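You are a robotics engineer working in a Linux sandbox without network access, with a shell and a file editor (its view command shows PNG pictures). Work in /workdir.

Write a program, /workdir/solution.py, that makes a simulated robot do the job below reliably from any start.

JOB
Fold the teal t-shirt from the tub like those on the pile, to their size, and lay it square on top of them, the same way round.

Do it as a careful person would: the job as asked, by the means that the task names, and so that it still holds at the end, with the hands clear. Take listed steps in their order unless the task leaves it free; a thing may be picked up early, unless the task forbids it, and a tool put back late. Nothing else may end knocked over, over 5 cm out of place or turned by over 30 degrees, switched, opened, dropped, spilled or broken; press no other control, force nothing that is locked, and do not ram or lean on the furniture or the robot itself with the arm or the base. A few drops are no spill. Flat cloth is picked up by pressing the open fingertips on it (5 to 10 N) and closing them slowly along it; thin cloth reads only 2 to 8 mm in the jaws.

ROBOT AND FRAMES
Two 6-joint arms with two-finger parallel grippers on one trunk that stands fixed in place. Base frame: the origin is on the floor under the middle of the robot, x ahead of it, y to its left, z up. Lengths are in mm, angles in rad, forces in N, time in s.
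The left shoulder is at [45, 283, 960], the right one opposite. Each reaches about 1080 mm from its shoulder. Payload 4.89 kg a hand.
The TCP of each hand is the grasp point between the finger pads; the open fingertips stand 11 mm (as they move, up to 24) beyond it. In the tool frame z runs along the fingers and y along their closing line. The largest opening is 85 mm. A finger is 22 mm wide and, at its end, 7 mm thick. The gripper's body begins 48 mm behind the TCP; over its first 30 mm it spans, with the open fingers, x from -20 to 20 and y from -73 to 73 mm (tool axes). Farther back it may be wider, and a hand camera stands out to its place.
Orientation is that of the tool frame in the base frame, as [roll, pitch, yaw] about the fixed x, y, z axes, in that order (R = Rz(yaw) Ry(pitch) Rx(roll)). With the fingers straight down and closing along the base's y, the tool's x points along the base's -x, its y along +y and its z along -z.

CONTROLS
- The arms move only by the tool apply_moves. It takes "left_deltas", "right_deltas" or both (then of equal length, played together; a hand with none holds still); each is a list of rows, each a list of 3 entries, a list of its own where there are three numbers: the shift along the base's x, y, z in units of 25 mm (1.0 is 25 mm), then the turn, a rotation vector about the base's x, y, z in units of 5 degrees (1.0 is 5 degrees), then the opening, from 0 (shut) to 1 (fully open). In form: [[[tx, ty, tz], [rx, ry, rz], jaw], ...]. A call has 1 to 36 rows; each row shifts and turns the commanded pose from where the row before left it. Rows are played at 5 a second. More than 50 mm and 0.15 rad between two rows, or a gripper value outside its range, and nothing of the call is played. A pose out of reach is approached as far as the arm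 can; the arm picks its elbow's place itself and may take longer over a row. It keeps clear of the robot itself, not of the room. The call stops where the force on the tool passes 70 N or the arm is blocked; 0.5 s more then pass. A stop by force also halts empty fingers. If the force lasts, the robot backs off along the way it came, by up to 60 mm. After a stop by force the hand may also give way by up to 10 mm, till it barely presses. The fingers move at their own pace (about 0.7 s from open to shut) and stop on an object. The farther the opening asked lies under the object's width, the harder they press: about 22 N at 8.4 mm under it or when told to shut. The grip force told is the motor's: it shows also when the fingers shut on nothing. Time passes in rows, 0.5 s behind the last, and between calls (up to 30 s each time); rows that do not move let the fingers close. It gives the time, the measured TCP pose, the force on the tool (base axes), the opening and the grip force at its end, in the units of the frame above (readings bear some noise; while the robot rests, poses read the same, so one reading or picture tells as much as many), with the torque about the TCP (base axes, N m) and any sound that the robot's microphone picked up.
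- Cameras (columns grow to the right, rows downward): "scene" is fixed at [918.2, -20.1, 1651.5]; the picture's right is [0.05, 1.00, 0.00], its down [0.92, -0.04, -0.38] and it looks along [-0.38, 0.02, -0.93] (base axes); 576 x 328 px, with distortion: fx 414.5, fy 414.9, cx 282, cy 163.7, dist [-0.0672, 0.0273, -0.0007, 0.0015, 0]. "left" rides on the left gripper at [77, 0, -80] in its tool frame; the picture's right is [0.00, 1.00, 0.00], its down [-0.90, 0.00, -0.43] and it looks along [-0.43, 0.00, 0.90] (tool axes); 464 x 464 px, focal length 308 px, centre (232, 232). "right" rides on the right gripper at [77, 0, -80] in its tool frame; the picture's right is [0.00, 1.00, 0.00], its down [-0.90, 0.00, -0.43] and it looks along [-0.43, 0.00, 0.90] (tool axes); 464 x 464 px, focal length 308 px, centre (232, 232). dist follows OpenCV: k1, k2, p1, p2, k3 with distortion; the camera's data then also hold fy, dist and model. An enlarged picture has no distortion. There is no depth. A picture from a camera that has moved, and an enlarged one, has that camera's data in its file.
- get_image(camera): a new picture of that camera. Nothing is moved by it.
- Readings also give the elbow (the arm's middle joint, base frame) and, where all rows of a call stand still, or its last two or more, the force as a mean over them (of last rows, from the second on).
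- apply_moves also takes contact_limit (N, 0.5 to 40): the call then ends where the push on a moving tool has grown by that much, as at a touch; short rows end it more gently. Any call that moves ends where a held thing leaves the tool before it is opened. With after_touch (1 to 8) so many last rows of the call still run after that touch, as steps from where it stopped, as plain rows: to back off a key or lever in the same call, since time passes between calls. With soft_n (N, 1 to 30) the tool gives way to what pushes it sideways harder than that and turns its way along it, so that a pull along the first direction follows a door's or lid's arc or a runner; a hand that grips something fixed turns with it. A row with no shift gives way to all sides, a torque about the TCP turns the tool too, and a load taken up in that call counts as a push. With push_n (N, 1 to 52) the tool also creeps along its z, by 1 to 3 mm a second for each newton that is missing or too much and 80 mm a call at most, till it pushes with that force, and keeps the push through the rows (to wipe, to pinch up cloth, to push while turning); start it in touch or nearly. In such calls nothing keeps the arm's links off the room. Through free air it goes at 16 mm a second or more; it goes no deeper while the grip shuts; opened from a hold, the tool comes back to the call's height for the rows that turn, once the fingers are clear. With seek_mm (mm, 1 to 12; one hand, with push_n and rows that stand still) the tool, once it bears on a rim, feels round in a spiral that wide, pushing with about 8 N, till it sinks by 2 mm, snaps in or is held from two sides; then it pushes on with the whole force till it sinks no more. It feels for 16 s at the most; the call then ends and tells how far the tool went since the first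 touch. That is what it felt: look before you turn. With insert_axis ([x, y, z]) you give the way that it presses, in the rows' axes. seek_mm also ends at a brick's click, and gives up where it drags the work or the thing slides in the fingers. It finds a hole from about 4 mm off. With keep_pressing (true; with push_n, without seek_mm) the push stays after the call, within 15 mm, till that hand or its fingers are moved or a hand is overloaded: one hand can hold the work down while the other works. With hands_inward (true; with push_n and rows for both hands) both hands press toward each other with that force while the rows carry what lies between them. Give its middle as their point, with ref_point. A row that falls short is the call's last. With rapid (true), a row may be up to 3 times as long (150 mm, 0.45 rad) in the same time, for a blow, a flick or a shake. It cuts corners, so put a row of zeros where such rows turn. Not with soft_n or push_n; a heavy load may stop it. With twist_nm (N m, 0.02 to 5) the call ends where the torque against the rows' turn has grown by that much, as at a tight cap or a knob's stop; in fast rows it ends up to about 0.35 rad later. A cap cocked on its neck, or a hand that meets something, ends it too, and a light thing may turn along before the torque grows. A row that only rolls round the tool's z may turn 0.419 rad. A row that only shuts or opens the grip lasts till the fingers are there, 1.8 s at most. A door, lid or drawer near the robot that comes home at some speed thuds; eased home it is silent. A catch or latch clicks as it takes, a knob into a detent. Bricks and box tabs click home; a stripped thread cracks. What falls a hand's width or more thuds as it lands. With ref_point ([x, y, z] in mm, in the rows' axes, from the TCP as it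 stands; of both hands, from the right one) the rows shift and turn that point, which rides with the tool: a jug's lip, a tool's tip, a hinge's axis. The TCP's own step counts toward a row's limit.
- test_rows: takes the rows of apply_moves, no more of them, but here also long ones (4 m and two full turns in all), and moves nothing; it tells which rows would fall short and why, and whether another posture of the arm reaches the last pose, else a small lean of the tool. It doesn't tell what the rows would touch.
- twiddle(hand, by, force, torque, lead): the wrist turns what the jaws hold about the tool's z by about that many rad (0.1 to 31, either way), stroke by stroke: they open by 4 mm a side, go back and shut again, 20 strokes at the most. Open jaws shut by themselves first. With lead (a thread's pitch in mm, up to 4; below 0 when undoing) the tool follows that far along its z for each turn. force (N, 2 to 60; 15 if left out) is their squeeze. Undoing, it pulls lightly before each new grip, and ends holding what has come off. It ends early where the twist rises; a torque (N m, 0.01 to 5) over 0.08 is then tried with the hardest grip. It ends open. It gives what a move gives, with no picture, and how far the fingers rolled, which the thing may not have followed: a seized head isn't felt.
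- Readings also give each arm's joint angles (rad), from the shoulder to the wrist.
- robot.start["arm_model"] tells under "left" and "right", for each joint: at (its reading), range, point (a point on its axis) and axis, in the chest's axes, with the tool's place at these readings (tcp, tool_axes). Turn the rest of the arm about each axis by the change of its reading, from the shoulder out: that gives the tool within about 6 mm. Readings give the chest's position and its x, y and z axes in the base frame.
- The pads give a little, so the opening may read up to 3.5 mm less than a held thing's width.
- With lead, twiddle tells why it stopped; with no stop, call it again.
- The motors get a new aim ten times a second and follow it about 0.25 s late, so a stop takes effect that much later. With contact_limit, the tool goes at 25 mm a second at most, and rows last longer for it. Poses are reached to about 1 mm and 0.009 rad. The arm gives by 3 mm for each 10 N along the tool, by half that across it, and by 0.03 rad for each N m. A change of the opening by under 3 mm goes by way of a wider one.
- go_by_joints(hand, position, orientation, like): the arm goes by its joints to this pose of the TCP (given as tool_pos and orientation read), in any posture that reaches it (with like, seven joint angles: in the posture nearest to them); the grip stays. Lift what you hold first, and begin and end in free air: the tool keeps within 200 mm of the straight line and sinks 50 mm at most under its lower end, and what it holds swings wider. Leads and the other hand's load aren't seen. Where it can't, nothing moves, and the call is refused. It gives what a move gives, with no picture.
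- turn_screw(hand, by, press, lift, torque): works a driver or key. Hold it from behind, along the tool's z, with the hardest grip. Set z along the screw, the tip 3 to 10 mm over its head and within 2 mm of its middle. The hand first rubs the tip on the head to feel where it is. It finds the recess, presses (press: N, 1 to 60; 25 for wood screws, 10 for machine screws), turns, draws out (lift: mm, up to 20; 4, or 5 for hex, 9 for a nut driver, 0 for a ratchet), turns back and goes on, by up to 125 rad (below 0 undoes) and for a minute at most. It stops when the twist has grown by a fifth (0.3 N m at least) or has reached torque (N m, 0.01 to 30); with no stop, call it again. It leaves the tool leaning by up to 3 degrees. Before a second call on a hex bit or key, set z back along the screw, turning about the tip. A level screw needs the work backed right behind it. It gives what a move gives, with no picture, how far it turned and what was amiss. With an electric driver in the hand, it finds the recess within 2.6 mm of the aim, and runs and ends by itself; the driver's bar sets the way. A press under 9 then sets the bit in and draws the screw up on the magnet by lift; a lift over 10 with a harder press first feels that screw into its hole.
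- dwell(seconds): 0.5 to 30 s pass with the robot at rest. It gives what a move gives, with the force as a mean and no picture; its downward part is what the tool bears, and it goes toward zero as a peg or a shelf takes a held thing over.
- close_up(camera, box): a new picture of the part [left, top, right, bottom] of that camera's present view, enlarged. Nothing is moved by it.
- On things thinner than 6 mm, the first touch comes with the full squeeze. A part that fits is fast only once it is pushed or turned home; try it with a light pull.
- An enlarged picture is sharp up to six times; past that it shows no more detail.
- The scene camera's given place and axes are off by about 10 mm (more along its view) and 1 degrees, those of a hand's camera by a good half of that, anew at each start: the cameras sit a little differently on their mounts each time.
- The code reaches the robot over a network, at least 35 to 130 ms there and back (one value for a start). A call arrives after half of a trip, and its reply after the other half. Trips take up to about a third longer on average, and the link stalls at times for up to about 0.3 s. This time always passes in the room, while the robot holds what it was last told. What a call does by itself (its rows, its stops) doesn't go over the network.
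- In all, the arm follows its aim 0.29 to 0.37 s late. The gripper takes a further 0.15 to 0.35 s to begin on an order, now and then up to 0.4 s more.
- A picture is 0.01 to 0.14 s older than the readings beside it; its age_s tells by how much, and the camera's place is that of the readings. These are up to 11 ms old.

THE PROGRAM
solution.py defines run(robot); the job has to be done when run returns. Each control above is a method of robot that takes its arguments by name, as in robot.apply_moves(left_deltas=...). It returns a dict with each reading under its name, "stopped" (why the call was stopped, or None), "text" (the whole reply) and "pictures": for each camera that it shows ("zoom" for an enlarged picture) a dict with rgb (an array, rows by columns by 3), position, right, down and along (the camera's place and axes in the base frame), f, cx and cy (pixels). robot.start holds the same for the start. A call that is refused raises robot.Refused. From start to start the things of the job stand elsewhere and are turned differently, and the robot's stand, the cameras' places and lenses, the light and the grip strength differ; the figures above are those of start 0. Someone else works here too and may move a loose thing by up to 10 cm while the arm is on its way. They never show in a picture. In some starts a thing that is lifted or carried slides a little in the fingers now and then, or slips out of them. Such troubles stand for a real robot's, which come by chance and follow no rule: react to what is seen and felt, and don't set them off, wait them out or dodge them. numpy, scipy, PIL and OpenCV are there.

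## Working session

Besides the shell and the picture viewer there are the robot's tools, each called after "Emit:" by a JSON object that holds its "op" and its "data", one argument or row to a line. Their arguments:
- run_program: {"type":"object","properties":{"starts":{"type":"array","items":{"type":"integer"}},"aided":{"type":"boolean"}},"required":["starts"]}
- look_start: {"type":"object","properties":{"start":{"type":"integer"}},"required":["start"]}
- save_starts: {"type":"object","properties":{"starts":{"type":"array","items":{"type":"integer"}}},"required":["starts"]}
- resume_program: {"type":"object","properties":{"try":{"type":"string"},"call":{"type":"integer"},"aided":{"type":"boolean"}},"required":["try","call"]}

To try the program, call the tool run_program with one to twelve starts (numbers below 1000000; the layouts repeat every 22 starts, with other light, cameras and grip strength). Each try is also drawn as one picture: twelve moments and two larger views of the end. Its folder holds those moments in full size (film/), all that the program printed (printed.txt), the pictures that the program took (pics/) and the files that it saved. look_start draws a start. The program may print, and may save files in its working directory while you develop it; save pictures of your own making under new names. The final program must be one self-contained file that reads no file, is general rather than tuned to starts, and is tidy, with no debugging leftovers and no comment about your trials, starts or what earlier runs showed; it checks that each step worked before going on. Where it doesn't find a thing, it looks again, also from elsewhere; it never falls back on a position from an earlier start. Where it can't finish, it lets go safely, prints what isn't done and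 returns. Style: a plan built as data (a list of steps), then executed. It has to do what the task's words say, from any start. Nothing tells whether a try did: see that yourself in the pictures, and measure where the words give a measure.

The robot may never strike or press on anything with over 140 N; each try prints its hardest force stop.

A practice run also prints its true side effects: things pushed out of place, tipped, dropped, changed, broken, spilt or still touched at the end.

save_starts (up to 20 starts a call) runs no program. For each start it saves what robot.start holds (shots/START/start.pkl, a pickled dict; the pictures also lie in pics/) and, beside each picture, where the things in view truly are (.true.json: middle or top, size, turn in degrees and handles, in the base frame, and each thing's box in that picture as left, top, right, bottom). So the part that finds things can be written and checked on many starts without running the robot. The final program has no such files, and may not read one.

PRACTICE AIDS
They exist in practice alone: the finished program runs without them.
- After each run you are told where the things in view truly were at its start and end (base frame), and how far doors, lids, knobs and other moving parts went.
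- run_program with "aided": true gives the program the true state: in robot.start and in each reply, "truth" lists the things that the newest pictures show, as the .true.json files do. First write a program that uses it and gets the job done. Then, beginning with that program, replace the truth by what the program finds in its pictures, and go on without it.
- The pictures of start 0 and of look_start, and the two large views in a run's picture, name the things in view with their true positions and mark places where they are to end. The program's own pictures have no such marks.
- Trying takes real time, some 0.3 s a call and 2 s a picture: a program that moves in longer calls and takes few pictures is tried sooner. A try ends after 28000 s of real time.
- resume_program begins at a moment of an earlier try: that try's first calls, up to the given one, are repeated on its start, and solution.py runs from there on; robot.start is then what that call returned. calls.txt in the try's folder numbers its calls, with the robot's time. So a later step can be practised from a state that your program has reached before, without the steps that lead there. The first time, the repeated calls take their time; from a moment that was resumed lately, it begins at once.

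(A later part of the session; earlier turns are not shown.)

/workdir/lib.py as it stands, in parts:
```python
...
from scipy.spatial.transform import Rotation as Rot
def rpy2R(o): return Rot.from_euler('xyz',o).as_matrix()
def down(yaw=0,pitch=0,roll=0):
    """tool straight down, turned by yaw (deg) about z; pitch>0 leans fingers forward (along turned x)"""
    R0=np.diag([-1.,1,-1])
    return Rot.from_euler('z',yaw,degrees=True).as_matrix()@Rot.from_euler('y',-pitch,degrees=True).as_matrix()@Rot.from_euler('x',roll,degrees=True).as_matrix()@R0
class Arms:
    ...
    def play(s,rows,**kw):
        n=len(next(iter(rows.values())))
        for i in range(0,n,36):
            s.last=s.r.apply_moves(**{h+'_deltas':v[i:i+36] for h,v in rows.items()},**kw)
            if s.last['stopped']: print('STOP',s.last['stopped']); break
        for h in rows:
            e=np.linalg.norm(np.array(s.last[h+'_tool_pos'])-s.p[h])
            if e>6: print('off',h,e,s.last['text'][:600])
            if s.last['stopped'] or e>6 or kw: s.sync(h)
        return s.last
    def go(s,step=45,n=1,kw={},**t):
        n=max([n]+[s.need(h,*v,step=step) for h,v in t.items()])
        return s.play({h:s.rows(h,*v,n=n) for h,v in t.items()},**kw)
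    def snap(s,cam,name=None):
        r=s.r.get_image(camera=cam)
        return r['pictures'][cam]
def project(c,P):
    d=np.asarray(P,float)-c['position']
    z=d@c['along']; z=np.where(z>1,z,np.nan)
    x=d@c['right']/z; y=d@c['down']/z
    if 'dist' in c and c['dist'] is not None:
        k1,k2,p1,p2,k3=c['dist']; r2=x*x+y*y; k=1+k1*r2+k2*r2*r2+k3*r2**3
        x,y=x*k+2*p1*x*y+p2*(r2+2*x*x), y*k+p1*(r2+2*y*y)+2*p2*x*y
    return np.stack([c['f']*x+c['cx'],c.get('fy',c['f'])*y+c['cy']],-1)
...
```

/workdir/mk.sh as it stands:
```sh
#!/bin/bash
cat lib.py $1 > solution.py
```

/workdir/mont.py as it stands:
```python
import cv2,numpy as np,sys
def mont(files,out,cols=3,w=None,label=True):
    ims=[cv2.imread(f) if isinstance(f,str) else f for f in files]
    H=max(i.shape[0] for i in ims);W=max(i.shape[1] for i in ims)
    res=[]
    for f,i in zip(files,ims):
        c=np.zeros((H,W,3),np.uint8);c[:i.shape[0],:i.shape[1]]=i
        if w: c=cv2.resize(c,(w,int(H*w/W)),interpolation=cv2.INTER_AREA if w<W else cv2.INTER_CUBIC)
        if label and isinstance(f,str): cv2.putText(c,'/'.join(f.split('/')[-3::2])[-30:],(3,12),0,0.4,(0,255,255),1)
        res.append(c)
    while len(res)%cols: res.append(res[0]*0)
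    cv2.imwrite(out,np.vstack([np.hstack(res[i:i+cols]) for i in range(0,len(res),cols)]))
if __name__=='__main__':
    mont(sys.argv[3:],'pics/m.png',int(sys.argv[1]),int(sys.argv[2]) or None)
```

Emit:
{"op": "run_program", "data": {
  "starts": [11,12,13,14,15,16,17,18,19,20,21]
}}

```text
start 11: the program ran to its end; ended at 7 s after 6 calls; force stops 0; side effects: none; picture: runs/006_start11/film.png
truly, at the start (base frame, mm): teal t-shirt middle [757.0, 133.0, 777.0], its own corners (two of the hem, then the upper outer ends) [[727.0, 55.0, 742.0], [733.0, 143.0, 741.0], [860.0, 128.0, 741.0], [670.0, 97.0, 742.0]], the middle of its top edge [843.0, 196.0, 743.0], 16% lying open; washing tub middle [479.0, 198.0, 775.0], turned 17.0 degrees
truly, at the end (base frame, mm): teal t-shirt middle [757.0, 133.0, 777.0], its own corners (two of the hem, then the upper outer ends) [[727.0, 55.0, 742.0], [733.0, 143.0, 741.0], [860.0, 128.0, 741.0], [670.0, 97.0, 742.0]], the middle of its top edge [843.0, 196.0, 743.0], 16% lying open
off left 94.95146128417402 t: 2.5
left_tool_pos: [585.2, 190.7, 1315.5]
left_orientation: [3.14, -0.325, 3.141]
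left_force: [0.0, -0.8, -0.2]
left_torque: [0.02, 0.02, -0.02]
left_width: 85.1
left_grasp_force: 0.0
left_joint angles: [0.155, 0.691, 0.0, 0.052, 0.421, 1.524, 0.147]
left_elbow: [328.0, 374.2, 1290.4]
left hand out of reach, approached as far as the arm can: row 7 (row 7: joint 3 at its end (1 is at the shoulder); short by 11.0 mm and 0.017 rad)
right_tool_pos: [626.6, -243.9, 1095.2]
right_orientation: [3.141, 0.0, 3.142]
right_force: [0.7, -0.2, 0.2]
right_torque: [-0.01, -0.01, 0.0]
right_width: 85.4
rig
off left 282.33357929938126 t: 3.9
left_tool_pos: [586.6, 228.7, 1323.0]
left_orientation: [-3.138, -0.335, 3.14]
left_force: [-0.9, 0.1, -1.3]
left_torque: [-0.01, -0.06, 0.0]
left_width: 85.1
left_grasp_force: 0.1
left_joint angles: [0.093, 0.668, 0.0, 0.068, 0.403, 1.538, 0.084]
left_elbow: [322.1, 385.9, 1294.9]
left hand out of reach, approached as far as the arm can: row 2 (row 2: joint 3 at its end (1 is at the shoulder); short by 38.0 mm and 0.017 rad)
right_tool_pos: [626.7, -244.1, 1095.2]
right_orientation: [3.141, 0.0, 3.142]
right_force: [-0.1, -0.2, 0.0]
right_torque: [-0.01, 0.01, -0.02]
right_width: 85.4

off left 311.87760419754414 t: 6.6
left_tool_pos: [544.2, 543.4, 1363.8]
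left_orientation: [-3.14, -0.379, -3.14]
left_force: [-1.0, 0.3, 0.4]
left_torque: [0.03, 0.02, 0.0]
left_width: 85.1
left_grasp_force: 0.1
left_joint angles: [-0.443, 0.593, 0.0, 0.063, 0.312, 1.728, -0.414]
left_elbow: [280.6, 516.0, 1312.9]
left hand out of reach, approached as far as the arm can: row 8 (row 8: joint 3 at its end (1 is at the shoulder); short by 22.0 mm and 0.0 rad)
right_tool_pos: [626.7, -243.8, 1095.1]
right_orientation: [3.141, 0.0, 3.142]
right_force: [-0.2, 0.0, -0.7]
right_torque: [0.01, 0.02, 0.02]
right_width: 85.4
right

start 12: the program ran to its end; ended at 7 s after 6 calls; force stops 0; side effects: none; picture: runs/006_start12/film.png
truly, at the start (base frame, mm): teal t-shirt middle [703.0, 311.0, 777.0], its own corners (two of the hem, then the upper outer ends) [[693.0, 228.0, 741.0], [677.0, 314.0, 741.0], [803.0, 333.0, 741.0], [628.0, 254.0, 742.0]], the middle of its top edge [770.0, 394.0, 742.0], 16% lying open; washing tub middle [486.0, 401.0, 775.0], turned 0.0 degrees
truly, at the end (base frame, mm): teal t-shirt middle [703.0, 311.0, 777.0], its own corners (two of the hem, then the upper outer ends) [[693.0, 228.0, 741.0], [677.0, 314.0, 741.0], [803.0, 333.0, 741.0], [628.0, 254.0, 742.0]], the middle of its top edge [770.0, 394.0, 742.0], 16% lying open
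off left 104.21573777505967 t: 3.0
left_tool_pos: [576.6, 220.6, 1327.0]
left_orientation: [-3.14, -0.342, -3.138]
left_force: [-1.1, 0.2, 0.6]
left_torque: [0.0, -0.02, 0.0]
left_width: 85.5
left_grasp_force: 0.0
left_joint angles: [0.106, 0.66, 0.0, 0.066, 0.387, 1.532, 0.103]
left_elbow: [320.7, 386.1, 1296.3]
left hand out of reach, approached as far as the arm can: row 10 (row 10: joint 3 at its end (1 is at the shoulder); short by 20.0 mm and 0.017 rad)
right_tool_pos: [474.2, -18.5, 1110.2]
right_orientation: [3.142, 0.0, -3.141]
right_force: [-0.3, -0.1, -0.2]
right_torque: [0.0, -0.03, -0.03]
right_width: 85.2
r
off left 269.3139431964116 t: 4.2
left_tool_pos: [577.0, 240.8, 1330.6]
left_orientation: [-3.138, -0.344, -3.138]
left_force: [-0.8, 0.6, -0.5]
left_torque: [-0.01, -0.02, -0.01]
left_width: 85.5
left_grasp_force: 0.1
left_joint angles: [0.073, 0.646, 0.0, 0.084, 0.384, 1.543, 0.072]
left_elbow: [315.9, 394.7, 1301.4]
left hand out of reach, approached as far as the arm can: row 1 (row 1: joint 3 at its end (1 is at the shoulder); short by 21.0 mm and 0.017 rad)
right_tool_pos: [474.1, -18.3, 1110.2]
right_orientation: [3.142, 0.0, -3.141]
right_force: [0.0, -0.8, 0.7]
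right_torque: [-0.03, -0.01, 0.0]
right_width: 85.
off left 287.7152759239592 t: 6.7
left_tool_pos: [535.6, 566.6, 1365.4]
left_orientation: [3.14, -0.389, 3.136]
left_force: [0.0, -1.1, 0.2]
left_torque: [-0.06, -0.01, -0.03]
left_width: 85.5
left_grasp_force: 0.1
left_joint angles: [-0.482, 0.6, 0.0, 0.045, 0.298, 1.751, -0.456]
left_elbow: [275.2, 523.9, 1311.0]
left hand out of reach, approached as far as the arm can: row 8 (row 8: joint 3 at its end (1 is at the shoulder); short by 23.0 mm and 0.0 rad)
right_tool_pos: [474.2, -18.2, 1110.2]
right_orientation: [3.142, 0.0, -3.141]
right_force: [-0.1, -0.4, 0.0]
right_torque: [0.03, -0.03, 0.05]
right_width: 85.2
rig

start 13: the program ran to its end; ended at 6 s after 6 calls; force stops 0; side effects: none; picture: runs/006_start13/film.png
truly, at the start (base frame, mm): teal t-shirt middle [796.0, 66.0, 777.0], its own corners (two of the hem, then the upper outer ends) [[783.0, -16.0, 741.0], [770.0, 71.0, 741.0], [897.0, 84.0, 741.0], [719.0, 13.0, 742.0]], the middle of its top edge [866.0, 146.0, 742.0], 16% lying open; washing tub middle [574.0, 138.0, 775.0], turned 30.0 degrees
truly, at the end (base frame, mm): teal t-shirt middle [796.0, 66.0, 777.0], its own corners (two of the hem, then the upper outer ends) [[783.0, -16.0, 741.0], [770.0, 71.0, 741.0], [897.0, 84.0, 741.0], [719.0, 13.0, 742.0]], the middle of its top edge [866.0, 146.0, 742.0], 16% lying open
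off left 101.44742480713833 t: 2.4
left_tool_pos: [596.6, 201.9, 1312.9]
left_orientation: [-3.138, -0.311, 3.138]
left_force: [-0.4, 1.0, 0.4]
left_torque: [-0.02, 0.01, -0.04]
left_width: 85.2
left_grasp_force: 0.1
left_joint angles: [0.134, 0.686, 0.0, 0.073, 0.45, 1.527, 0.124]
left_elbow: [327.1, 378.7, 1285.3]
left hand out of reach, approached as far as the arm can: row 6 (row 6: joint 3 at its end (1 is at the shoulder); short by 12.0 mm and 0.017 rad)
right_tool_pos: [533.4, -173.5, 1102.7]
right_orientation: [3.142, 0.0, -3.142]
right_force: [-0.8, 0.2, -0.8]
right_torque: [0.02, 0.0, 0.01]
right_width: 84.9
ri
off left 277.9903055863639 t: 3.4
left_tool_pos: [595.4, 233.6, 1320.7]
left_orientation: [-3.138, -0.319, 3.14]
left_force: [0.2, 0.0, 0.1]
left_torque: [-0.04, -0.02, -0.03]
left_width: 85.2
left_grasp_force: 0.0
left_joint angles: [0.084, 0.686, 0.0, 0.042, 0.41, 1.541, 0.077]
left_elbow: [328.1, 393.0, 1287.7]
left hand out of reach, approached as far as the arm can: row 1 (row 1: joint 3 at its end (1 is at the shoulder); short by 11.0 mm and 0.0 rad)
right_tool_pos: [533.2, -173.3, 1102.8]
right_orientation: [3.142, 0.0, -3.142]
right_force: [-0.3, 0.0, -0.4]
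right_torque: [0.0, 0.03, -0.03]
right_width: 84.9
righ
off left 291.3619398617466 t: 5.7
left_tool_pos: [542.7, 564.3, 1362.0]
left_orientation: [-3.14, -0.377, -3.14]
left_force: [-0.7, -0.2, 0.6]
left_torque: [-0.06, -0.05, 0.03]
left_width: 85.2
left_grasp_force: 0.1
left_joint angles: [-0.476, 0.604, 0.0, 0.052, 0.318, 1.738, -0.447]
left_elbow: [275.9, 526.9, 1311.7]
left hand out of reach, approached as far as the arm can: row 8 (row 8: joint 3 at its end (1 is at the shoulder); short by 22.0 mm and 0.0 rad)
right_tool_pos: [533.1, -173.1, 1102.9]
right_orientation: [3.142, 0.0, -3.142]
right_force: [0.2, 0.2, 0.2]
right_torque: [-0.01, 0.02, 0.0]
right_width: 84.9
ri

start 14: the program ran to its end; ended at 7 s after 6 calls; force stops 0; side effects: none; picture: runs/006_start14/film.png
truly, at the start (base frame, mm): teal t-shirt middle [787.0, 100.0, 777.0], its own corners (two of the hem, then the upper outer ends) [[796.0, 17.0, 742.0], [761.0, 98.0, 741.0], [880.0, 144.0, 741.0], [726.0, 28.0, 742.0]], the middle of its top edge [834.0, 196.0, 742.0], 16% lying open; washing tub middle [420.0, 151.0, 775.0], turned 11.0 degrees
truly, at the end (base frame, mm): teal t-shirt middle [787.0, 100.0, 777.0], its own corners (two of the hem, then the upper outer ends) [[796.0, 17.0, 742.0], [761.0, 98.0, 741.0], [880.0, 144.0, 741.0], [726.0, 28.0, 742.0]], the middle of its top edge [834.0, 196.0, 742.0], 16% lying open
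off left 93.25733215141845 t: 2.8
left_tool_pos: [578.4, 188.6, 1317.9]
left_orientation: [3.14, -0.337, 3.141]
left_force: [1.0, -0.4, 0.3]
left_torque: [-0.01, 0.0, 0.01]
left_width: 85.3
left_grasp_force: 0.0
left_joint angles: [0.159, 0.695, 0.0, 0.035, 0.394, 1.52, 0.148]
left_elbow: [329.3, 370.8, 1283.8]
left hand out of reach, approached as far as the arm can: row 8 (row 8: joint 3 at its end (1 is at the shoulder); short by 9.0 mm and 0.017 rad)
right_tool_pos: [589.1, -257.3, 1044.9]
right_orientation: [3.141, 0.0, -3.142]
right_force: [0.0, 0.0, -0.3]
right_torque: [0.02, 0.0, 0.03]
right_width: 85.2
right_gr
off left 291.0407875195503 t: 3.8
left_tool_pos: [578.4, 219.7, 1324.7]
left_orientation: [-3.138, -0.346, 3.14]
left_force: [0.8, 0.9, -0.5]
left_torque: [0.02, -0.01, -0.01]
left_width: 85.3
left_grasp_force: 0.0
left_joint angles: [0.108, 0.688, 0.0, 0.019, 0.363, 1.532, 0.099]
left_elbow: [327.2, 383.9, 1289.6]
left hand out of reach, approached as far as the arm can: row 1 (row 1: joint 3 at its end (1 is at the shoulder); short by 11.0 mm and 0.0 rad)
right_tool_pos: [588.9, -257.2, 1045.0]
right_orientation: [3.141, 0.0, -3.142]
right_force: [-0.2, 0.4, -0.6]
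right_torque: [0.0, -0.02, 0.02]
right_width: 85.2
rig
off left 297.8002182672135 t: 6.5
left_tool_pos: [537.1, 556.6, 1365.0]
left_orientation: [3.14, -0.388, -3.138]
left_force: [-0.2, -0.4, -0.4]
left_torque: [-0.01, 0.0, 0.0]
left_width: 85.3
left_grasp_force: 0.0
left_joint angles: [-0.468, 0.569, 0.0, 0.112, 0.33, 1.742, -0.435]
left_elbow: [265.6, 515.5, 1319.7]
left hand out of reach, approached as far as the arm can: row 9 (row 9: joint 3 at its end (1 is at the shoulder); short by 42.0 mm and 0.0 rad)
right_tool_pos: [589.0, -257.1, 1044.9]
right_orientation: [3.141, 0.0, -3.142]
right_force: [-1.9, -0.9, -0.3]
right_torque: [0.03, 0.02, -0.01]
right_width: 85.2
r

start 15: the program ran to its end; ended at 6 s after 6 calls; force stops 0; side effects: none; picture: runs/006_start15/film.png
truly, at the start (base frame, mm): teal t-shirt middle [783.0, 72.0, 777.0], its own corners (two of the hem, then the upper outer ends) [[775.0, -11.0, 741.0], [757.0, 75.0, 741.0], [883.0, 96.0, 741.0], [709.0, 13.0, 742.0]], the middle of its top edge [848.0, 156.0, 743.0], 16% lying open; washing tub middle [408.0, 139.0, 775.0], turned 2.0 degrees
truly, at the end (base frame, mm): teal t-shirt middle [783.0, 72.0, 777.0], its own corners (two of the hem, then the upper outer ends) [[775.0, -11.0, 741.0], [757.0, 75.0, 741.0], [883.0, 96.0, 741.0], [709.0, 13.0, 742.0]], the middle of its top edge [848.0, 156.0, 743.0], 16% lying open
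off left 86.8570089284681 t: 2.1
left_tool_pos: [576.3, 173.8, 1319.9]
left_orientation: [-3.14, -0.318, -3.141]
left_force: [0.6, -0.1, -0.1]
left_torque: [-0.02, 0.03, -0.02]
left_width: 85.4
left_grasp_force: 0.1
left_joint angles: [0.183, 0.689, 0.0, 0.04, 0.417, 1.513, 0.175]
left_elbow: [324.5, 364.7, 1286.9]
left hand out of reach, approached as far as the arm can: row 6 (row 6: joint 3 at its end (1 is at the shoulder); short by 6.0 mm and 0.0 rad)
right_tool_pos: [534.2, -277.7, 1072.3]
right_orientation: [-3.142, 0.0, 3.141]
right_force: [0.7, 0.6, -0.2]
right_torque: [0.0, 0.03, -0.01]
right_width: 85.3
righ
off left 285.0860396441748 t: 3.3
left_tool_pos: [577.6, 224.5, 1330.2]
left_orientation: [-3.14, -0.33, -3.141]
left_force: [-0.3, -0.9, 0.6]
left_torque: [-0.01, 0.0, 0.0]
left_width: 85.4
left_grasp_force: 0.0
left_joint angles: [0.101, 0.674, 0.0, 0.03, 0.374, 1.538, 0.096]
left_elbow: [323.5, 384.1, 1292.1]
left hand out of reach, approached as far as the arm can: row 2 (row 2: joint 3 at its end (1 is at the shoulder); short by 32.0 mm and 0.017 rad)
right_tool_pos: [533.6, -277.9, 1072.6]
right_orientation: [-3.142, 0.0, 3.141]
right_force: [0.2, -0.8, 0.3]
right_torque: [0.01, -0.04, 0.0]
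right_width: 85.3
right
off left 296.2567298813649 t: 6.0
left_tool_pos: [536.9, 558.0, 1366.2]
left_orientation: [3.14, -0.384, 3.14]
left_force: [-0.1, 1.4, 0.5]
left_torque: [-0.01, 0.0, -0.01]
left_width: 85.4
left_grasp_force: 0.1
left_joint angles: [-0.468, 0.583, 0.0, 0.079, 0.316, 1.744, -0.442]
left_elbow: [273.8, 519.4, 1316.7]
left hand out of reach, approached as far as the arm can: row 9 (row 9: joint 3 at its end (1 is at the shoulder); short by 43.0 mm and 0.017 rad)
right_tool_pos: [534.0, -277.5, 1072.4]
right_orientation: [-3.142, 0.0, 3.141]
right_force: [-0.8, 0.2, -0.3]
right_torque: [-0.03, 0.01, -0.01]
right_width: 85.3

start 16: the program ran to its end; ended at 6 s after 6 calls; force stops 0; side effects: none; picture: runs/006_start16/film.png
truly, at the start (base frame, mm): teal t-shirt middle [818.0, 123.0, 777.0], its own corners (two of the hem, then the upper outer ends) [[798.0, 42.0, 741.0], [793.0, 130.0, 741.0], [921.0, 131.0, 741.0], [736.0, 77.0, 742.0]], the middle of its top edge [896.0, 196.0, 743.0], 16% lying open; washing tub middle [520.0, 146.0, 775.0], turned 17.0 degrees
truly, at the end (base frame, mm): teal t-shirt middle [818.0, 123.0, 777.0], its own corners (two of the hem, then the upper outer ends) [[798.0, 42.0, 741.0], [793.0, 130.0, 741.0], [921.0, 131.0, 741.0], [736.0, 77.0, 742.0]], the middle of its top edge [896.0, 196.0, 743.0], 16% lying open
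off left 111.93775055806695 t: 2.4
left_tool_pos: [610.9, 190.2, 1296.1]
left_orientation: [3.141, -0.313, 3.14]
left_force: [-0.8, -0.5, -0.3]
left_torque: [0.0, -0.02, 0.0]
left_width: 85.3
left_grasp_force: 0.0
left_joint angles: [0.15, 0.724, 0.0, 0.056, 0.471, 1.525, 0.141]
left_elbow: [337.6, 371.6, 1276.2]
left hand out of reach, approached as far as the arm can: row 7 (row 7: joint 3 at its end (1 is at the shoulder); short by 23.0 mm and 0.017 rad)
right_tool_pos: [556.5, -225.9, 1105.1]
right_orientation: [3.141, 0.0, 3.141]
right_force: [-0.8, 0.8, 0.6]
right_torque: [0.0, -0.01, -0.01]
right_width: 85.0
right
off left 296.3691279468899 t: 3.3
left_tool_pos: [609.5, 219.6, 1304.5]
left_orientation: [-3.136, -0.323, 3.14]
left_force: [0.3, 0.5, 0.4]
left_torque: [0.01, 0.0, 0.03]
left_width: 85.3
left_grasp_force: 0.0
left_joint angles: [0.103, 0.723, 0.0, 0.026, 0.429, 1.534, 0.094]
left_elbow: [339.5, 381.5, 1280.5]
left hand out of reach, approached as far as the arm can: row 1 (row 1: joint 3 at its end (1 is at the shoulder); short by 11.0 mm and 0.0 rad)
right_tool_pos: [556.6, -226.2, 1104.9]
right_orientation: [3.141, 0.0, 3.141]
right_force: [-0.2, -0.5, 0.3]
right_torque: [0.01, -0.04, -0.02]
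right_width: 85.0
right_
off left 301.4377879430514 t: 6.0
left_tool_pos: [553.2, 556.5, 1356.5]
left_orientation: [3.136, -0.375, -3.136]
left_force: [-0.3, -0.4, 0.5]
left_torque: [0.0, -0.01, 0.0]
left_width: 85.3
left_grasp_force: 0.1
left_joint angles: [-0.456, 0.616, 0.0, 0.051, 0.328, 1.735, -0.422]
left_elbow: [285.2, 522.4, 1305.5]
left hand out of reach, approached as far as the arm can: row 9 (row 9: joint 3 at its end (1 is at the shoulder); short by 44.0 mm and 0.017 rad)
right_tool_pos: [556.9, -225.9, 1104.8]
right_orientation: [3.141, 0.0, 3.141]
right_force: [0.8, -0.5, 0.5]
right_torque: [0.01, -0.02, -0.01]
right_width: 85.0

start 17: the program ran to its end; ended at 6 s after 6 calls; force stops 0; side effects: none; picture: runs/006_start17/film.png
truly, at the start (base frame, mm): teal t-shirt middle [744.0, 40.0, 777.0], its own corners (two of the hem, then the upper outer ends) [[719.0, -39.0, 742.0], [719.0, 49.0, 741.0], [847.0, 43.0, 741.0], [659.0, -1.0, 742.0]], the middle of its top edge [825.0, 109.0, 742.0], 16% lying open; washing tub middle [464.0, 128.0, 775.0], turned 15.0 degrees
truly, at the end (base frame, mm): teal t-shirt middle [744.0, 40.0, 777.0], its own corners (two of the hem, then the upper outer ends) [[719.0, -39.0, 742.0], [719.0, 49.0, 741.0], [847.0, 43.0, 741.0], [659.0, -1.0, 742.0]], the middle of its top edge [825.0, 109.0, 742.0], 16% lying open
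off left 94.79266849287445 t: 2.2
left_tool_pos: [580.9, 147.0, 1307.2]
left_orientation: [3.138, -0.311, 3.141]
left_force: [0.8, -1.6, 0.9]
left_torque: [0.0, -0.03, -0.03]
left_width: 85.2
left_grasp_force: 0.0
left_joint angles: [0.225, 0.707, 0.0, 0.054, 0.456, 1.504, 0.215]
left_elbow: [326.2, 352.0, 1279.5]
left hand out of reach, approached as far as the arm can: row 6 (row 6: joint 3 at its end (1 is at the shoulder); short by 10.0 mm and 0.017 rad)
right_tool_pos: [521.4, -301.3, 1023.0]
right_orientation: [-3.142, 0.0, -3.142]
right_force: [0.3, 0.2, 0.4]
right_torque: [0.02, 0.0, 0.0]
right_width: 85.2
right
off left 302.3901784119319 t: 3.4
left_tool_pos: [585.3, 208.7, 1320.2]
left_orientation: [-3.135, -0.33, 3.14]
left_force: [-0.9, 0.1, 0.0]
left_torque: [-0.01, -0.01, -0.02]
left_width: 85.2
left_grasp_force: 0.1
left_joint angles: [0.124, 0.696, 0.0, 0.023, 0.391, 1.525, 0.115]
left_elbow: [330.1, 379.7, 1287.0]
left hand out of reach, approached as far as the arm can: row 2 (row 2: joint 3 at its end (1 is at the shoulder); short by 21.0 mm and 0.017 rad)
right_tool_pos: [521.3, -301.4, 1023.1]
right_orientation: [-3.142, 0.0, -3.142]
right_force: [-0.5, 0.5, 0.2]
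right_torque: [0.0, 0.04, 0.0]
right_width: 85.2
rig
off left 285.43743622727555 t: 5.9
left_tool_pos: [535.7, 569.0, 1364.8]
left_orientation: [-3.138, -0.386, -3.138]
left_force: [-0.1, 0.4, -0.5]
left_torque: [-0.03, 0.0, -0.02]
left_width: 85.2
left_grasp_force: 0.1
left_joint angles: [-0.489, 0.607, 0.0, 0.033, 0.293, 1.745, -0.456]
left_elbow: [277.0, 528.1, 1309.8]
left hand out of reach, approached as far as the arm can: row 9 (row 9: joint 3 at its end (1 is at the shoulder); short by 23.0 mm and 0.0 rad)
right_tool_pos: [521.6, -300.9, 1023.1]
right_orientation: [-3.142, 0.0, -3.142]
right_force: [-0.6, 0.8, -0.6]
right_torque: [-0.06, 0.03, 0.0]
right_width: 85.

start 18: the program ran to its end; ended at 6 s after 6 calls; force stops 0; side effects: none; picture: runs/006_start18/film.png
truly, at the start (base frame, mm): teal t-shirt middle [778.0, 31.0, 777.0], its own corners (two of the hem, then the upper outer ends) [[783.0, -52.0, 741.0], [752.0, 30.0, 741.0], [873.0, 70.0, 741.0], [714.0, -37.0, 742.0]], the middle of its top edge [830.0, 124.0, 742.0], 16% lying open; washing tub middle [427.0, 89.0, 775.0], turned 19.0 degrees
truly, at the end (base frame, mm): teal t-shirt middle [778.0, 31.0, 777.0], its own corners (two of the hem, then the upper outer ends) [[783.0, -52.0, 741.0], [752.0, 30.0, 741.0], [873.0, 70.0, 741.0], [714.0, -37.0, 742.0]], the middle of its top edge [830.0, 124.0, 742.0], 16% lying open
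off left 85.79539614687954 t: 2.2
left_tool_pos: [574.6, 172.5, 1321.2]
left_orientation: [3.141, -0.312, 3.141]
left_force: [-0.6, 0.1, -0.3]
left_torque: [-0.01, 0.04, -0.01]
left_width: 85.2
left_grasp_force: 0.0
left_joint angles: [0.187, 0.679, 0.0, 0.054, 0.426, 1.513, 0.178]
left_elbow: [319.6, 364.0, 1289.9]
left hand out of reach, approached as far as the arm can: row 6 (row 6: joint 3 at its end (1 is at the shoulder); short by 8.0 mm and 0.017 rad)
right_tool_pos: [674.8, -247.7, 1017.6]
right_orientation: [3.142, 0.0, 3.141]
right_force: [0.0, -0.2, -0.7]
right_torque: [0.02, 0.0, 0.01]
right_width: 85.1
rig
off left 294.9968813394474 t: 3.4
left_tool_pos: [577.0, 214.6, 1329.0]
left_orientation: [-3.14, -0.326, 3.141]
left_force: [-0.4, 0.5, 0.0]
left_torque: [0.05, -0.03, 0.0]
left_width: 85.2
left_grasp_force: 0.1
left_joint angles: [0.117, 0.677, 0.0, 0.026, 0.379, 1.532, 0.112]
left_elbow: [324.8, 384.1, 1290.2]
left hand out of reach, approached as far as the arm can: row 2 (row 2: joint 3 at its end (1 is at the shoulder); short by 42.0 mm and 0.017 rad)
right_tool_pos: [674.6, -248.1, 1017.7]
right_orientation: [3.142, 0.0, 3.141]
right_force: [-0.6, 1.0, -0.2]
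right_torque: [-0.02, 0.0, 0.0]
right_width: 85.1
right
off left 290.01599955864503 t: 6.2
left_tool_pos: [534.8, 564.0, 1366.8]
left_orientation: [3.14, -0.386, -3.136]
left_force: [-0.9, -0.1, 0.7]
left_torque: [0.04, 0.01, 0.01]
left_width: 85.2
left_grasp_force: 0.0
left_joint angles: [-0.48, 0.597, 0.0, 0.049, 0.298, 1.745, -0.445]
left_elbow: [277.2, 523.0, 1314.6]
left hand out of reach, approached as far as the arm can: row 9 (row 9: joint 3 at its end (1 is at the shoulder); short by 33.0 mm and 0.0 rad)
right_tool_pos: [674.7, -247.6, 1017.7]
right_orientation: [3.142, 0.0, 3.141]
right_force: [0.0, 0.0, 0.1]
right_torque: [0.02, 0.0, 0.04]
right_width: 85.1
right_g

start 19: the program ran to its end; ended at 7 s after 6 calls; force stops 0; side effects: none; picture: runs/006_start19/film.png
truly, at the start (base frame, mm): teal t-shirt middle [737.0, -187.0, 777.0], its own corners (two of the hem, then the upper outer ends) [[734.0, -270.0, 741.0], [711.0, -185.0, 741.0], [835.0, -156.0, 741.0], [667.0, -250.0, 742.0]], the middle of its top edge [796.0, -98.0, 742.0], 16% lying open; washing tub middle [375.0, -73.0, 775.0], turned -36.0 degrees
truly, at the end (base frame, mm): teal t-shirt middle [737.0, -187.0, 777.0], its own corners (two of the hem, then the upper outer ends) [[734.0, -270.0, 741.0], [711.0, -185.0, 741.0], [835.0, -156.0, 741.0], [667.0, -250.0, 742.0]], the middle of its top edge [796.0, -98.0, 742.0], 16% lying open
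off left 107.92779994051587 t: 2.1
left_tool_pos: [585.6, 120.8, 1297.1]
left_orientation: [-3.14, -0.299, -3.141]
left_force: [0.2, -0.3, -0.4]
left_torque: [-0.02, -0.02, -0.01]
left_width: 85.0
left_grasp_force: 0.0
left_joint angles: [0.262, 0.738, 0.0, 0.026, 0.478, 1.492, 0.251]
left_elbow: [333.5, 337.7, 1277.4]
left hand out of reach, approached as far as the arm can: row 6 (row 6: joint 3 at its end (1 is at the shoulder); short by 21.0 mm and 0.035 rad)
right_tool_pos: [446.4, -391.6, 1097.6]
right_orientation: [-3.138, 0.002, -3.14]
right_force: [-0.5, 0.1, -0.3]
right_torque: [-0.02, -0.02, -0.04]
right_width
off left 316.46775507150807 t: 3.5
left_tool_pos: [588.8, 195.2, 1315.6]
left_orientation: [-3.14, -0.319, 3.142]
left_force: [0.0, -0.2, -0.9]
left_torque: [0.01, -0.03, -0.01]
left_width: 85.0
left_grasp_force: 0.1
left_joint angles: [0.147, 0.696, 0.0, 0.04, 0.421, 1.522, 0.14]
left_elbow: [329.0, 371.7, 1285.4]
left hand out of reach, approached as far as the arm can: row 2 (row 2: joint 3 at its end (1 is at the shoulder); short by 11.0 mm and 0.0 rad)
right_tool_pos: [446.3, -391.5, 1097.5]
right_orientation: [-3.138, 0.0, -3.14]
right_force: [0.1, 0.4, 0.3]
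right_torque: [0.01, 0.0, 0.02]
right_width: 85.1
right_g
off left 278.4632650817698 t: 6.4
left_tool_pos: [535.3, 576.1, 1364.3]
left_orientation: [3.142, -0.387, 3.138]
left_force: [0.2, 0.2, 0.9]
left_torque: [0.03, 0.03, -0.02]
left_width: 85.0
left_grasp_force: 0.0
left_joint angles: [-0.499, 0.607, 0.0, 0.038, 0.3, 1.752, -0.469]
left_elbow: [277.5, 529.5, 1311.6]
left hand out of reach, approached as far as the arm can: row 9 (row 9: joint 3 at its end (1 is at the shoulder); short by 11.0 mm and 0.0 rad)
right_tool_pos: [445.9, -391.9, 1097.6]
right_orientation: [-3.138, 0.002, -3.14]
right_force: [0.0, -0.8, 0.4]
right_torque: [0.0, 0.02, -0.02]
right_width: 85.1
righ

start 20: the program ran to its end; ended at 6 s after 6 calls; force stops 0; side effects: none; picture: runs/006_start20/film.png
truly, at the start (base frame, mm): teal t-shirt middle [784.0, -93.0, 777.0], its own corners (two of the hem, then the upper outer ends) [[779.0, -176.0, 741.0], [757.0, -90.0, 741.0], [882.0, -64.0, 741.0], [712.0, -154.0, 742.0]], the middle of its top edge [845.0, -5.0, 742.0], 16% lying open; washing tub middle [423.0, 6.0, 775.0], turned -19.0 degrees
truly, at the end (base frame, mm): teal t-shirt middle [784.0, -93.0, 777.0], its own corners (two of the hem, then the upper outer ends) [[779.0, -176.0, 741.0], [757.0, -90.0, 741.0], [882.0, -64.0, 741.0], [712.0, -154.0, 742.0]], the middle of its top edge [845.0, -5.0, 742.0], 16% lying open
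off left 89.13254175664468 t: 2.2
left_tool_pos: [580.4, 156.6, 1313.3]
left_orientation: [-3.14, -0.304, -3.142]
left_force: [-0.4, -0.2, 0.2]
left_torque: [-0.03, -0.04, 0.02]
left_width: 85.3
left_grasp_force: 0.1
left_joint angles: [0.209, 0.695, 0.0, 0.056, 0.452, 1.508, 0.201]
left_elbow: [325.1, 352.9, 1287.4]
left hand out of reach, approached as far as the arm can: row 6 (row 6: joint 3 at its end (1 is at the shoulder); short by 46.0 mm and 0.07 rad)
right_tool_pos: [572.7, -325.8, 1077.2]
right_orientation: [3.141, 0.0, -3.141]
right_force: [0.1, -0.5, -0.1]
right_torque: [0.02, -0.03, -0.01]
right_width: 84.
off left 287.81110124524383 t: 3.3
left_tool_pos: [582.9, 222.1, 1327.1]
left_orientation: [-3.135, -0.326, -3.141]
left_force: [0.1, 0.0, -1.6]
left_torque: [-0.04, 0.06, 0.05]
left_width: 85.3
left_grasp_force: 0.1
left_joint angles: [0.103, 0.679, 0.0, 0.028, 0.386, 1.532, 0.098]
left_elbow: [322.2, 388.8, 1292.3]
left hand out of reach, approached as far as the arm can: row 2 (row 2: joint 3 at its end (1 is at the shoulder); short by 22.0 mm and 0.017 rad)
right_tool_pos: [573.7, -325.1, 1076.3]
right_orientation: [3.141, -0.002, -3.14]
right_force: [0.6, 0.0, -0.6]
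right_torque: [-0.02, 0.05, -0.05]
right_width: 84
off left 295.77102630244235 t: 6.2
left_tool_pos: [536.0, 558.3, 1366.9]
left_orientation: [3.14, -0.386, 3.138]
left_force: [-0.1, 0.3, -0.1]
left_torque: [-0.04, 0.01, -0.04]
left_width: 85.3
left_grasp_force: 0.1
left_joint angles: [-0.469, 0.583, 0.0, 0.075, 0.312, 1.745, -0.443]
left_elbow: [274.5, 519.8, 1316.3]
left hand out of reach, approached as far as the arm can: row 9 (row 9: joint 3 at its end (1 is at the shoulder); short by 41.0 mm and 0.017 rad)
right_tool_pos: [572.9, -326.0, 1077.7]
right_orientation: [3.141, 0.0, -3.141]
right_force: [0.2, -0.5, 0.8]
right_torque: [0.02, -0.01, 0.03]
right_width: 84.8

start 21: the program ran to its end; ended at 6 s after 6 calls; force stops 0; side effects: none; picture: runs/006_start21/film.png
truly, at the start (base frame, mm): teal t-shirt middle [832.0, 106.0, 777.0], its own corners (two of the hem, then the upper outer ends) [[850.0, 25.0, 742.0], [806.0, 100.0, 741.0], [919.0, 160.0, 741.0], [780.0, 27.0, 742.0]], the middle of its top edge [867.0, 206.0, 742.0], 16% lying open; washing tub middle [575.0, 216.0, 775.0], turned -10.0 degrees
truly, at the end (base frame, mm): teal t-shirt middle [832.0, 106.0, 777.0], its own corners (two of the hem, then the upper outer ends) [[850.0, 25.0, 742.0], [806.0, 100.0, 741.0], [919.0, 160.0, 741.0], [780.0, 27.0, 742.0]], the middle of its top edge [867.0, 206.0, 742.0], 16% lying open
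off left 96.02963084381825 t: 2.6
left_tool_pos: [583.8, 189.1, 1313.8]
left_orientation: [-3.138, -0.333, 3.138]
left_force: [-0.2, 0.9, -0.9]
left_torque: [0.0, -0.06, 0.02]
left_width: 85.2
left_grasp_force: 0.0
left_joint angles: [0.155, 0.675, 0.0, 0.087, 0.435, 1.518, 0.145]
left_elbow: [321.3, 373.1, 1293.7]
left hand out of reach, approached as far as the arm can: row 8 (row 8: joint 3 at its end (1 is at the shoulder); short by 12.0 mm and 0.017 rad)
right_tool_pos: [631.2, -145.9, 1036.0]
right_orientation: [-3.142, 0.0, -3.141]
right_force: [-1.0, -0.3, -0.5]
right_torque: [-0.01, 0.01, 0.02]
right_width: 84.
off left 282.7619670323433 t: 3.7
left_tool_pos: [584.4, 228.4, 1322.9]
left_orientation: [3.142, -0.344, 3.14]
left_force: [0.0, 1.3, -1.4]
left_torque: [-0.01, 0.01, 0.02]
left_width: 85.2
left_grasp_force: 0.1
left_joint angles: [0.094, 0.691, 0.0, 0.019, 0.368, 1.539, 0.087]
left_elbow: [327.6, 386.7, 1286.9]
left hand out of reach, approached as far as the arm can: row 2 (row 2: joint 3 at its end (1 is at the shoulder); short by 42.0 mm and 0.017 rad)
right_tool_pos: [631.5, -146.0, 1035.9]
right_orientation: [-3.142, 0.0, -3.141]
right_force: [0.2, -0.6, -0.4]
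right_torque: [-0.02, 0.01, 0.04]
right_width: 84.9
r
off left 273.7097184975353 t: 6.4
left_tool_pos: [534.8, 581.1, 1362.6]
left_orientation: [-3.142, -0.392, -3.136]
left_force: [-1.2, -0.2, 0.2]
left_torque: [0.02, -0.01, 0.0]
left_width: 85.2
left_grasp_force: 0.0
left_joint angles: [-0.506, 0.602, 0.0, 0.056, 0.311, 1.758, -0.469]
left_elbow: [271.2, 531.9, 1309.0]
left hand out of reach, approached as far as the arm can: row 9 (row 9: joint 3 at its end (1 is at the shoulder); short by 23.0 mm and 0.0 rad)
right_tool_pos: [631.2, -146.2, 1036.0]
right_orientation: [-3.142, 0.0, -3.141]
right_force: [-0.4, 0.2, -0.4]
right_torque: [0.01, -0.02, 0.01]
right_width: 84.
```

```bash
ls /workdir/runs
```

```text
002_start1
004_start0
005_start0
005_start1
005_start10
005_start2
005_start3
005_start4
005_start5
005_start6
005_start7
005_start8
005_start9
006_start11
006_start12
006_start13
006_start14
006_start15
006_start16
006_start17
006_start18
006_start19
006_start20
006_start21
```

```bash
cd /workdir; cat > viz.py <<'EOF'
from lib import *
import json,glob,os
def loadpic(f):
    c=json.load(open(f.replace('.png','.json')))
    for k in('position','right','down','along'): c[k]=np.array(c[k],float)
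    c['rgb']=cv2.imread(f)[...,::-1].copy(); return c
def ortho(c,z=740,x0=150,x1=1200,y0=-450,y1=1450,res=4):
    # picture: up = +x, left = +y
    X,Y=np.meshgrid(np.arange(x1,x0,-res),np.arange(y1,y0,-res),indexing='ij')
    uv=project(c,np.stack([X,Y,np.full(X.shape,z)],-1)).astype(np.float32)
    uv=np.nan_to_num(uv,nan=-5)
    im=cv2.remap(c['rgb'],uv[...,0]-.5,uv[...,1]-.5,cv2.INTER_LINEAR)
    return im
EOF
python3 -c "
from viz import *
from mont import mont
res=[]
for s in range(22):
    d=glob.glob(f'runs/00[56]_start{s}')[0]
    fs=sorted(glob.glob(d+'/pics/*_left.png'))[1:]
    acc=ortho(loadpic(d+'/pics/000_scene.png'))
    for f in fs:
        c=loadpic(f); r=c['rgb']; r[290:,:135]=0; r[290:,350:]=0
        o=ortho(c); m=cv2.erode((o.max(2)>0).astype(np.uint8),np.ones((3,3)))>0; acc[m]=o[m]
    acc=acc[...,::-1].copy()
    for x in range(200,1200,200): cv2.line(acc,(0,(1200-x)//4),(1000,(1200-x)//4),(255,255,0),1) if x in(400,800) else 0
    for y in (0,400,800): cv2.line(acc,((1450-y)//4,0),((1450-y)//4,300),(255,255,0),1)
    cv2.putText(acc,str(s),(3,20),0,.7,(0,255,255),2)
    res.append(acc)
mont(res,'pics/m.png',4)
"
```

```text
(no output)
```

View /workdir/pics/m.png

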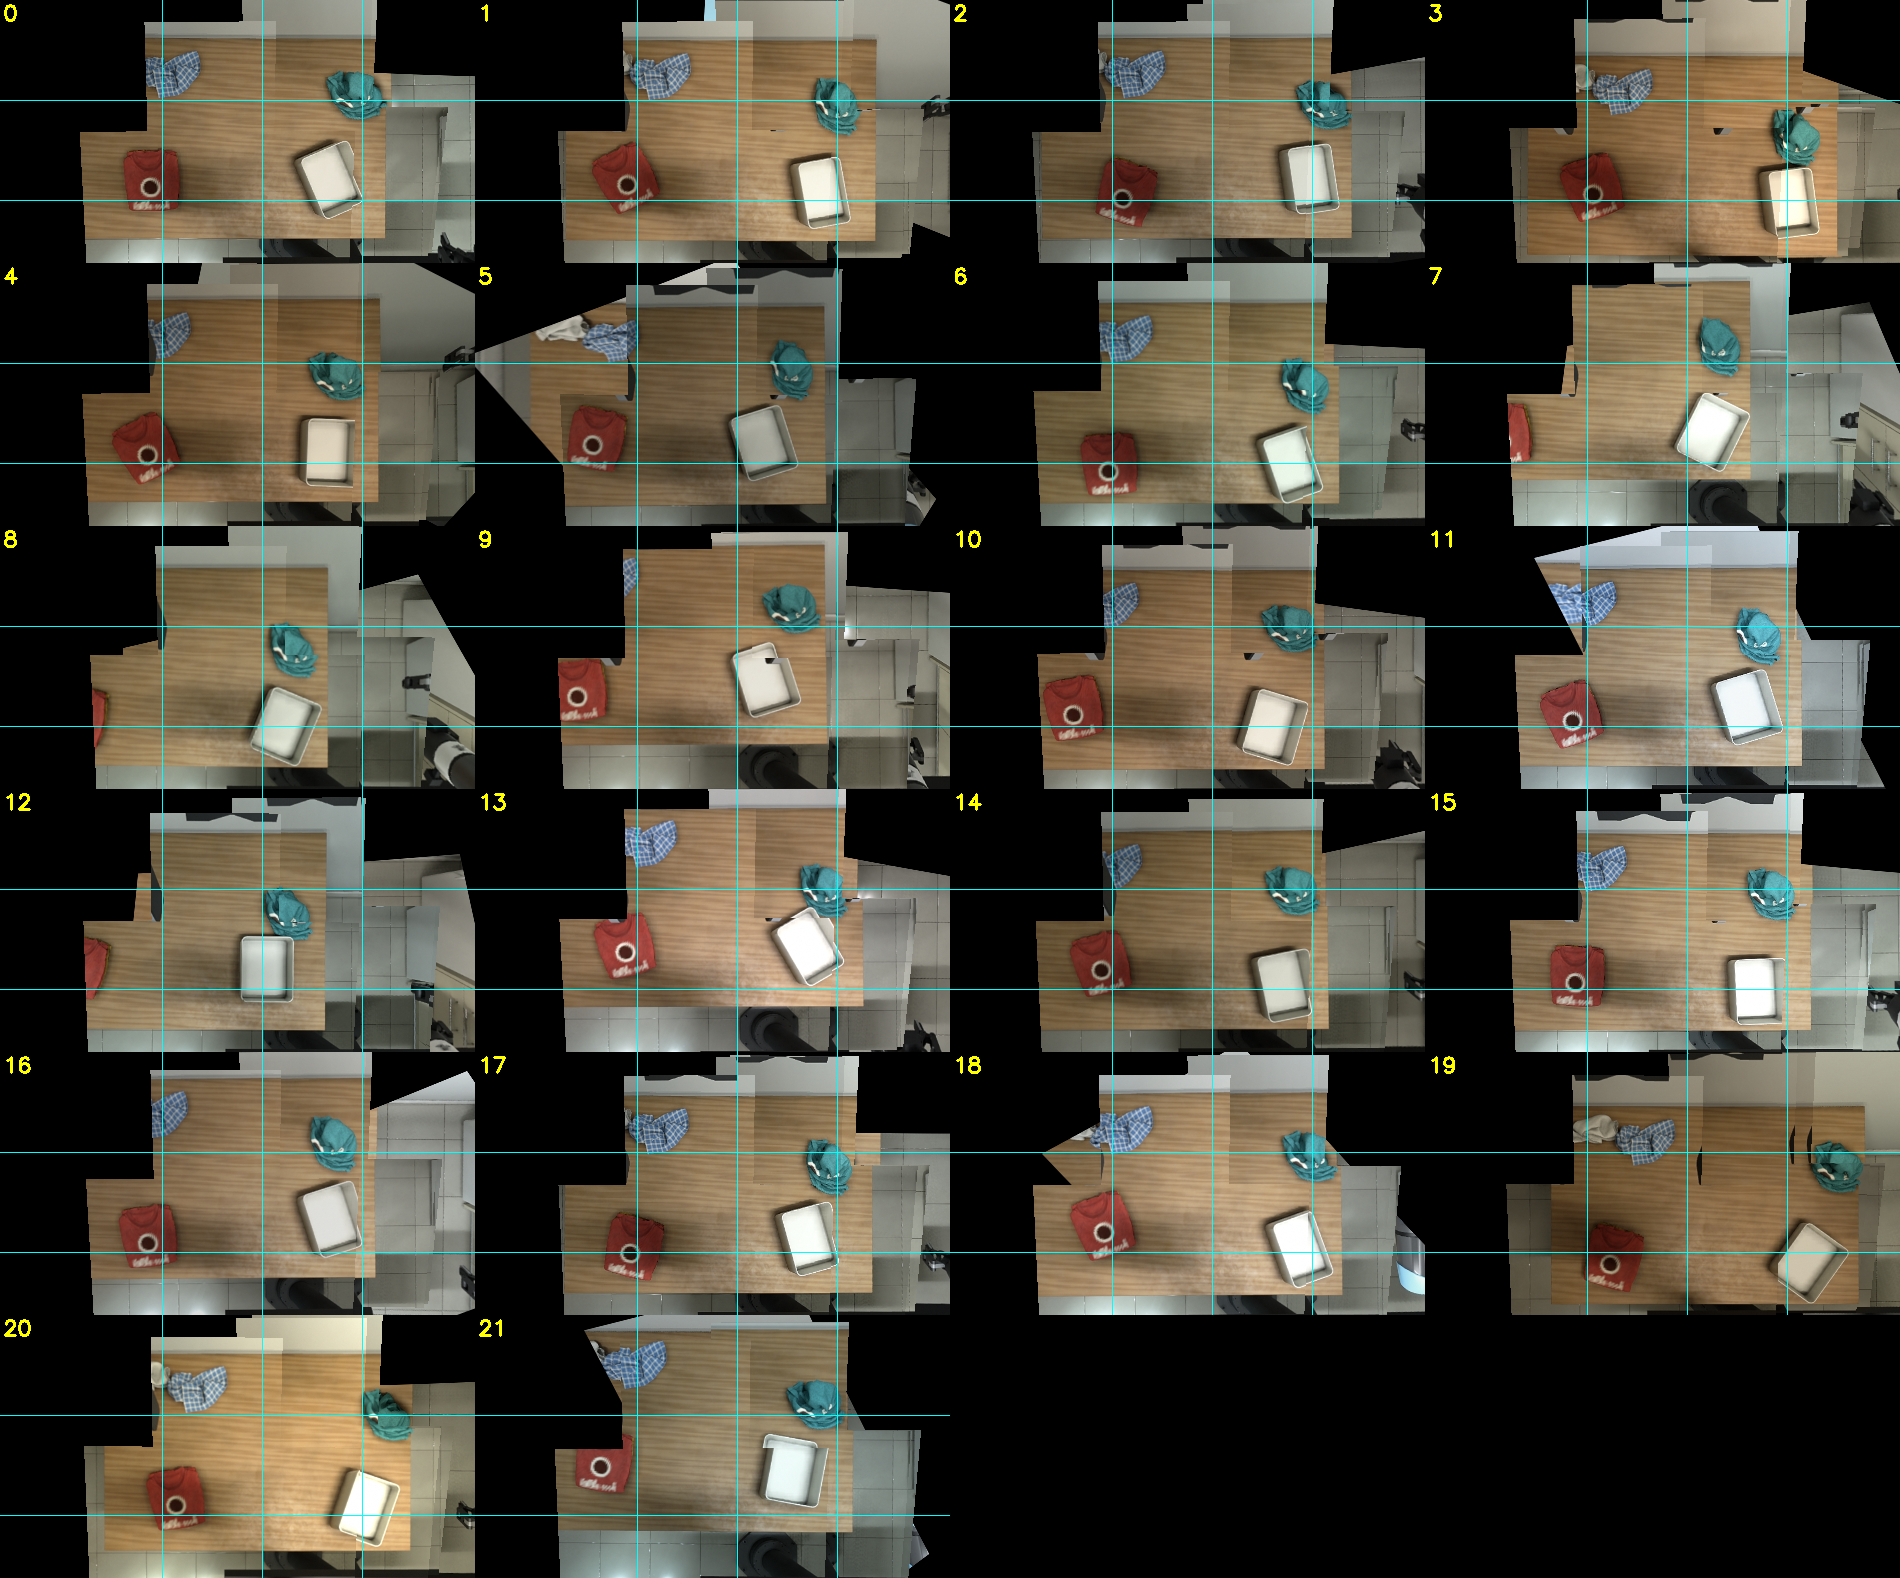

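```bash
cd /workdir; python3 - <<'EOF'
s=open('lib.py').read()
s=s.replace("print('STOP',s.last['stopped'])","log('STOP',s.last['stopped'])").replace("print('off',h,e,s.last['text'][:600])","log('off',h,round(e),[l for l in s.last['text'].split('\\n') if ': [' not in l and '_width' not in l and 'grasp_f' not in l])")
s=s.replace("def rpy2R","def log(*a):\n    with open('log.txt','a') as f: print(*a,file=f)\ndef rpy2R")
s+='''
def brief(r,h='left'):
    t=(r.get('truth') or [{}])
    return f"t={r['t']} {h} p={r[h+'_tool_pos']} F={r[h+'_force']} w={r[h+'_width']} g={r[h+'_grasp_force']} stop={r['stopped']} "+' | '.join(l for l in r['text'].split('\\n')[1:] if ': [' not in l and '_width' not in l and 'grasp_f' not in l)
def shirt(r):
    for t in r.get('truth') or []:
        if 'shirt' in t['name']: return t
def aim(h,eye,target,up=(0,0,1)):
    """TCP pose that puts the hand camera at eye looking at target; picture top toward up"""
    eye=np.array(eye,float); al=np.array(target,float)-eye; al/=np.linalg.norm(al)
    dn=-np.array(up,float); dn-=al*(dn@al); dn/=np.linalg.norm(dn); rt=np.cross(dn,al)
    C=np.array([[0,1,0],[-.903,0,-.429],[-.429,0,.903]]).T
    R=np.stack([rt,dn,al],1)@C.T
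    R=Rot.from_matrix(R).as_matrix()
    return eye-R@np.array([77,0,-80.]),R
'''
open('lib.py','w').write(s)
EOF
cat > e1.py <<'EOF'
def run(robot):
    a=Arms(robot); T=time.time()
    sh=shirt(robot.start); c=np.array(sh['centre'])
    a.go(left=((520,840,1150),down(0,-25)))
    p=a.snap('left')
    robot.close_up(camera='left',box=[132,120,332,320])
    a.go(left=((560,840,900),down(0,30)));a.snap('left')
    a.go(left=((560,840,1100),down(0,0)))
    a.go(left=((c[0],c[1],1050),down(0,-25)));a.snap('left')
    robot.close_up(camera='left',box=[112,60,352,300])
    a.go(left=((c[0],c[1],900),down(0,0)))
    r=a.go(left=((c[0],c[1],800),None),step=20);log(brief(r));a.snap('left');a.snap('scene')
    r=a.go(left=(None,None,0),n=6);log(brief(r));a.snap('left')
    r=a.go(left=((c[0]-50,c[1]+50,1100),None),step=30);log(brief(r),shirt(r));a.snap('scene')
    r=a.go(left=((600,400,1400),down(0,30)),step=30);log(brief(r),shirt(r));a.snap('scene')
    r=a.go(right=aim('right',(550,-250,1150),(600,400,1150)));log(brief(r,'right'));a.snap('right')
    r=robot.dwell(seconds=3);log(brief(r),shirt(r));a.snap('right')
    log(time.time()-T)
EOF
./mk.sh e1.py
```

```text
(no output)
```

Emit:
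{"op": "run_program", "data": {
  "starts": [0],
  "aided": true
}}

```text
start 0: the program ran to its end; ended at 36 s after 23 calls; force stops 0; side effects: ts shirt is still touched; picture: runs/007_start0/film.png
truly, at the start (base frame, mm): teal t-shirt middle [806.0, 35.0, 777.0], its own corners (two of the hem, then the upper outer ends) [[820.0, -47.0, 742.0], [780.0, 31.0, 741.0], [896.0, 85.0, 741.0], [750.0, -40.0, 742.0]], the middle of its top edge [847.0, 134.0, 742.0], 16% lying open; washing tub middle [479.0, 142.0, 775.0], turned 24.0 degrees
truly, at the end (base frame, mm): teal t-shirt middle [627.0, 395.0, 1317.0], its own corners (two of the hem, then the upper outer ends) [[713.0, 388.0, 1263.0], [628.0, 382.0, 1300.0], [678.0, 453.0, 1263.0], [684.0, 373.0, 1139.0]], the middle of its top edge [587.0, 469.0, 1201.0], 11% lying open
```

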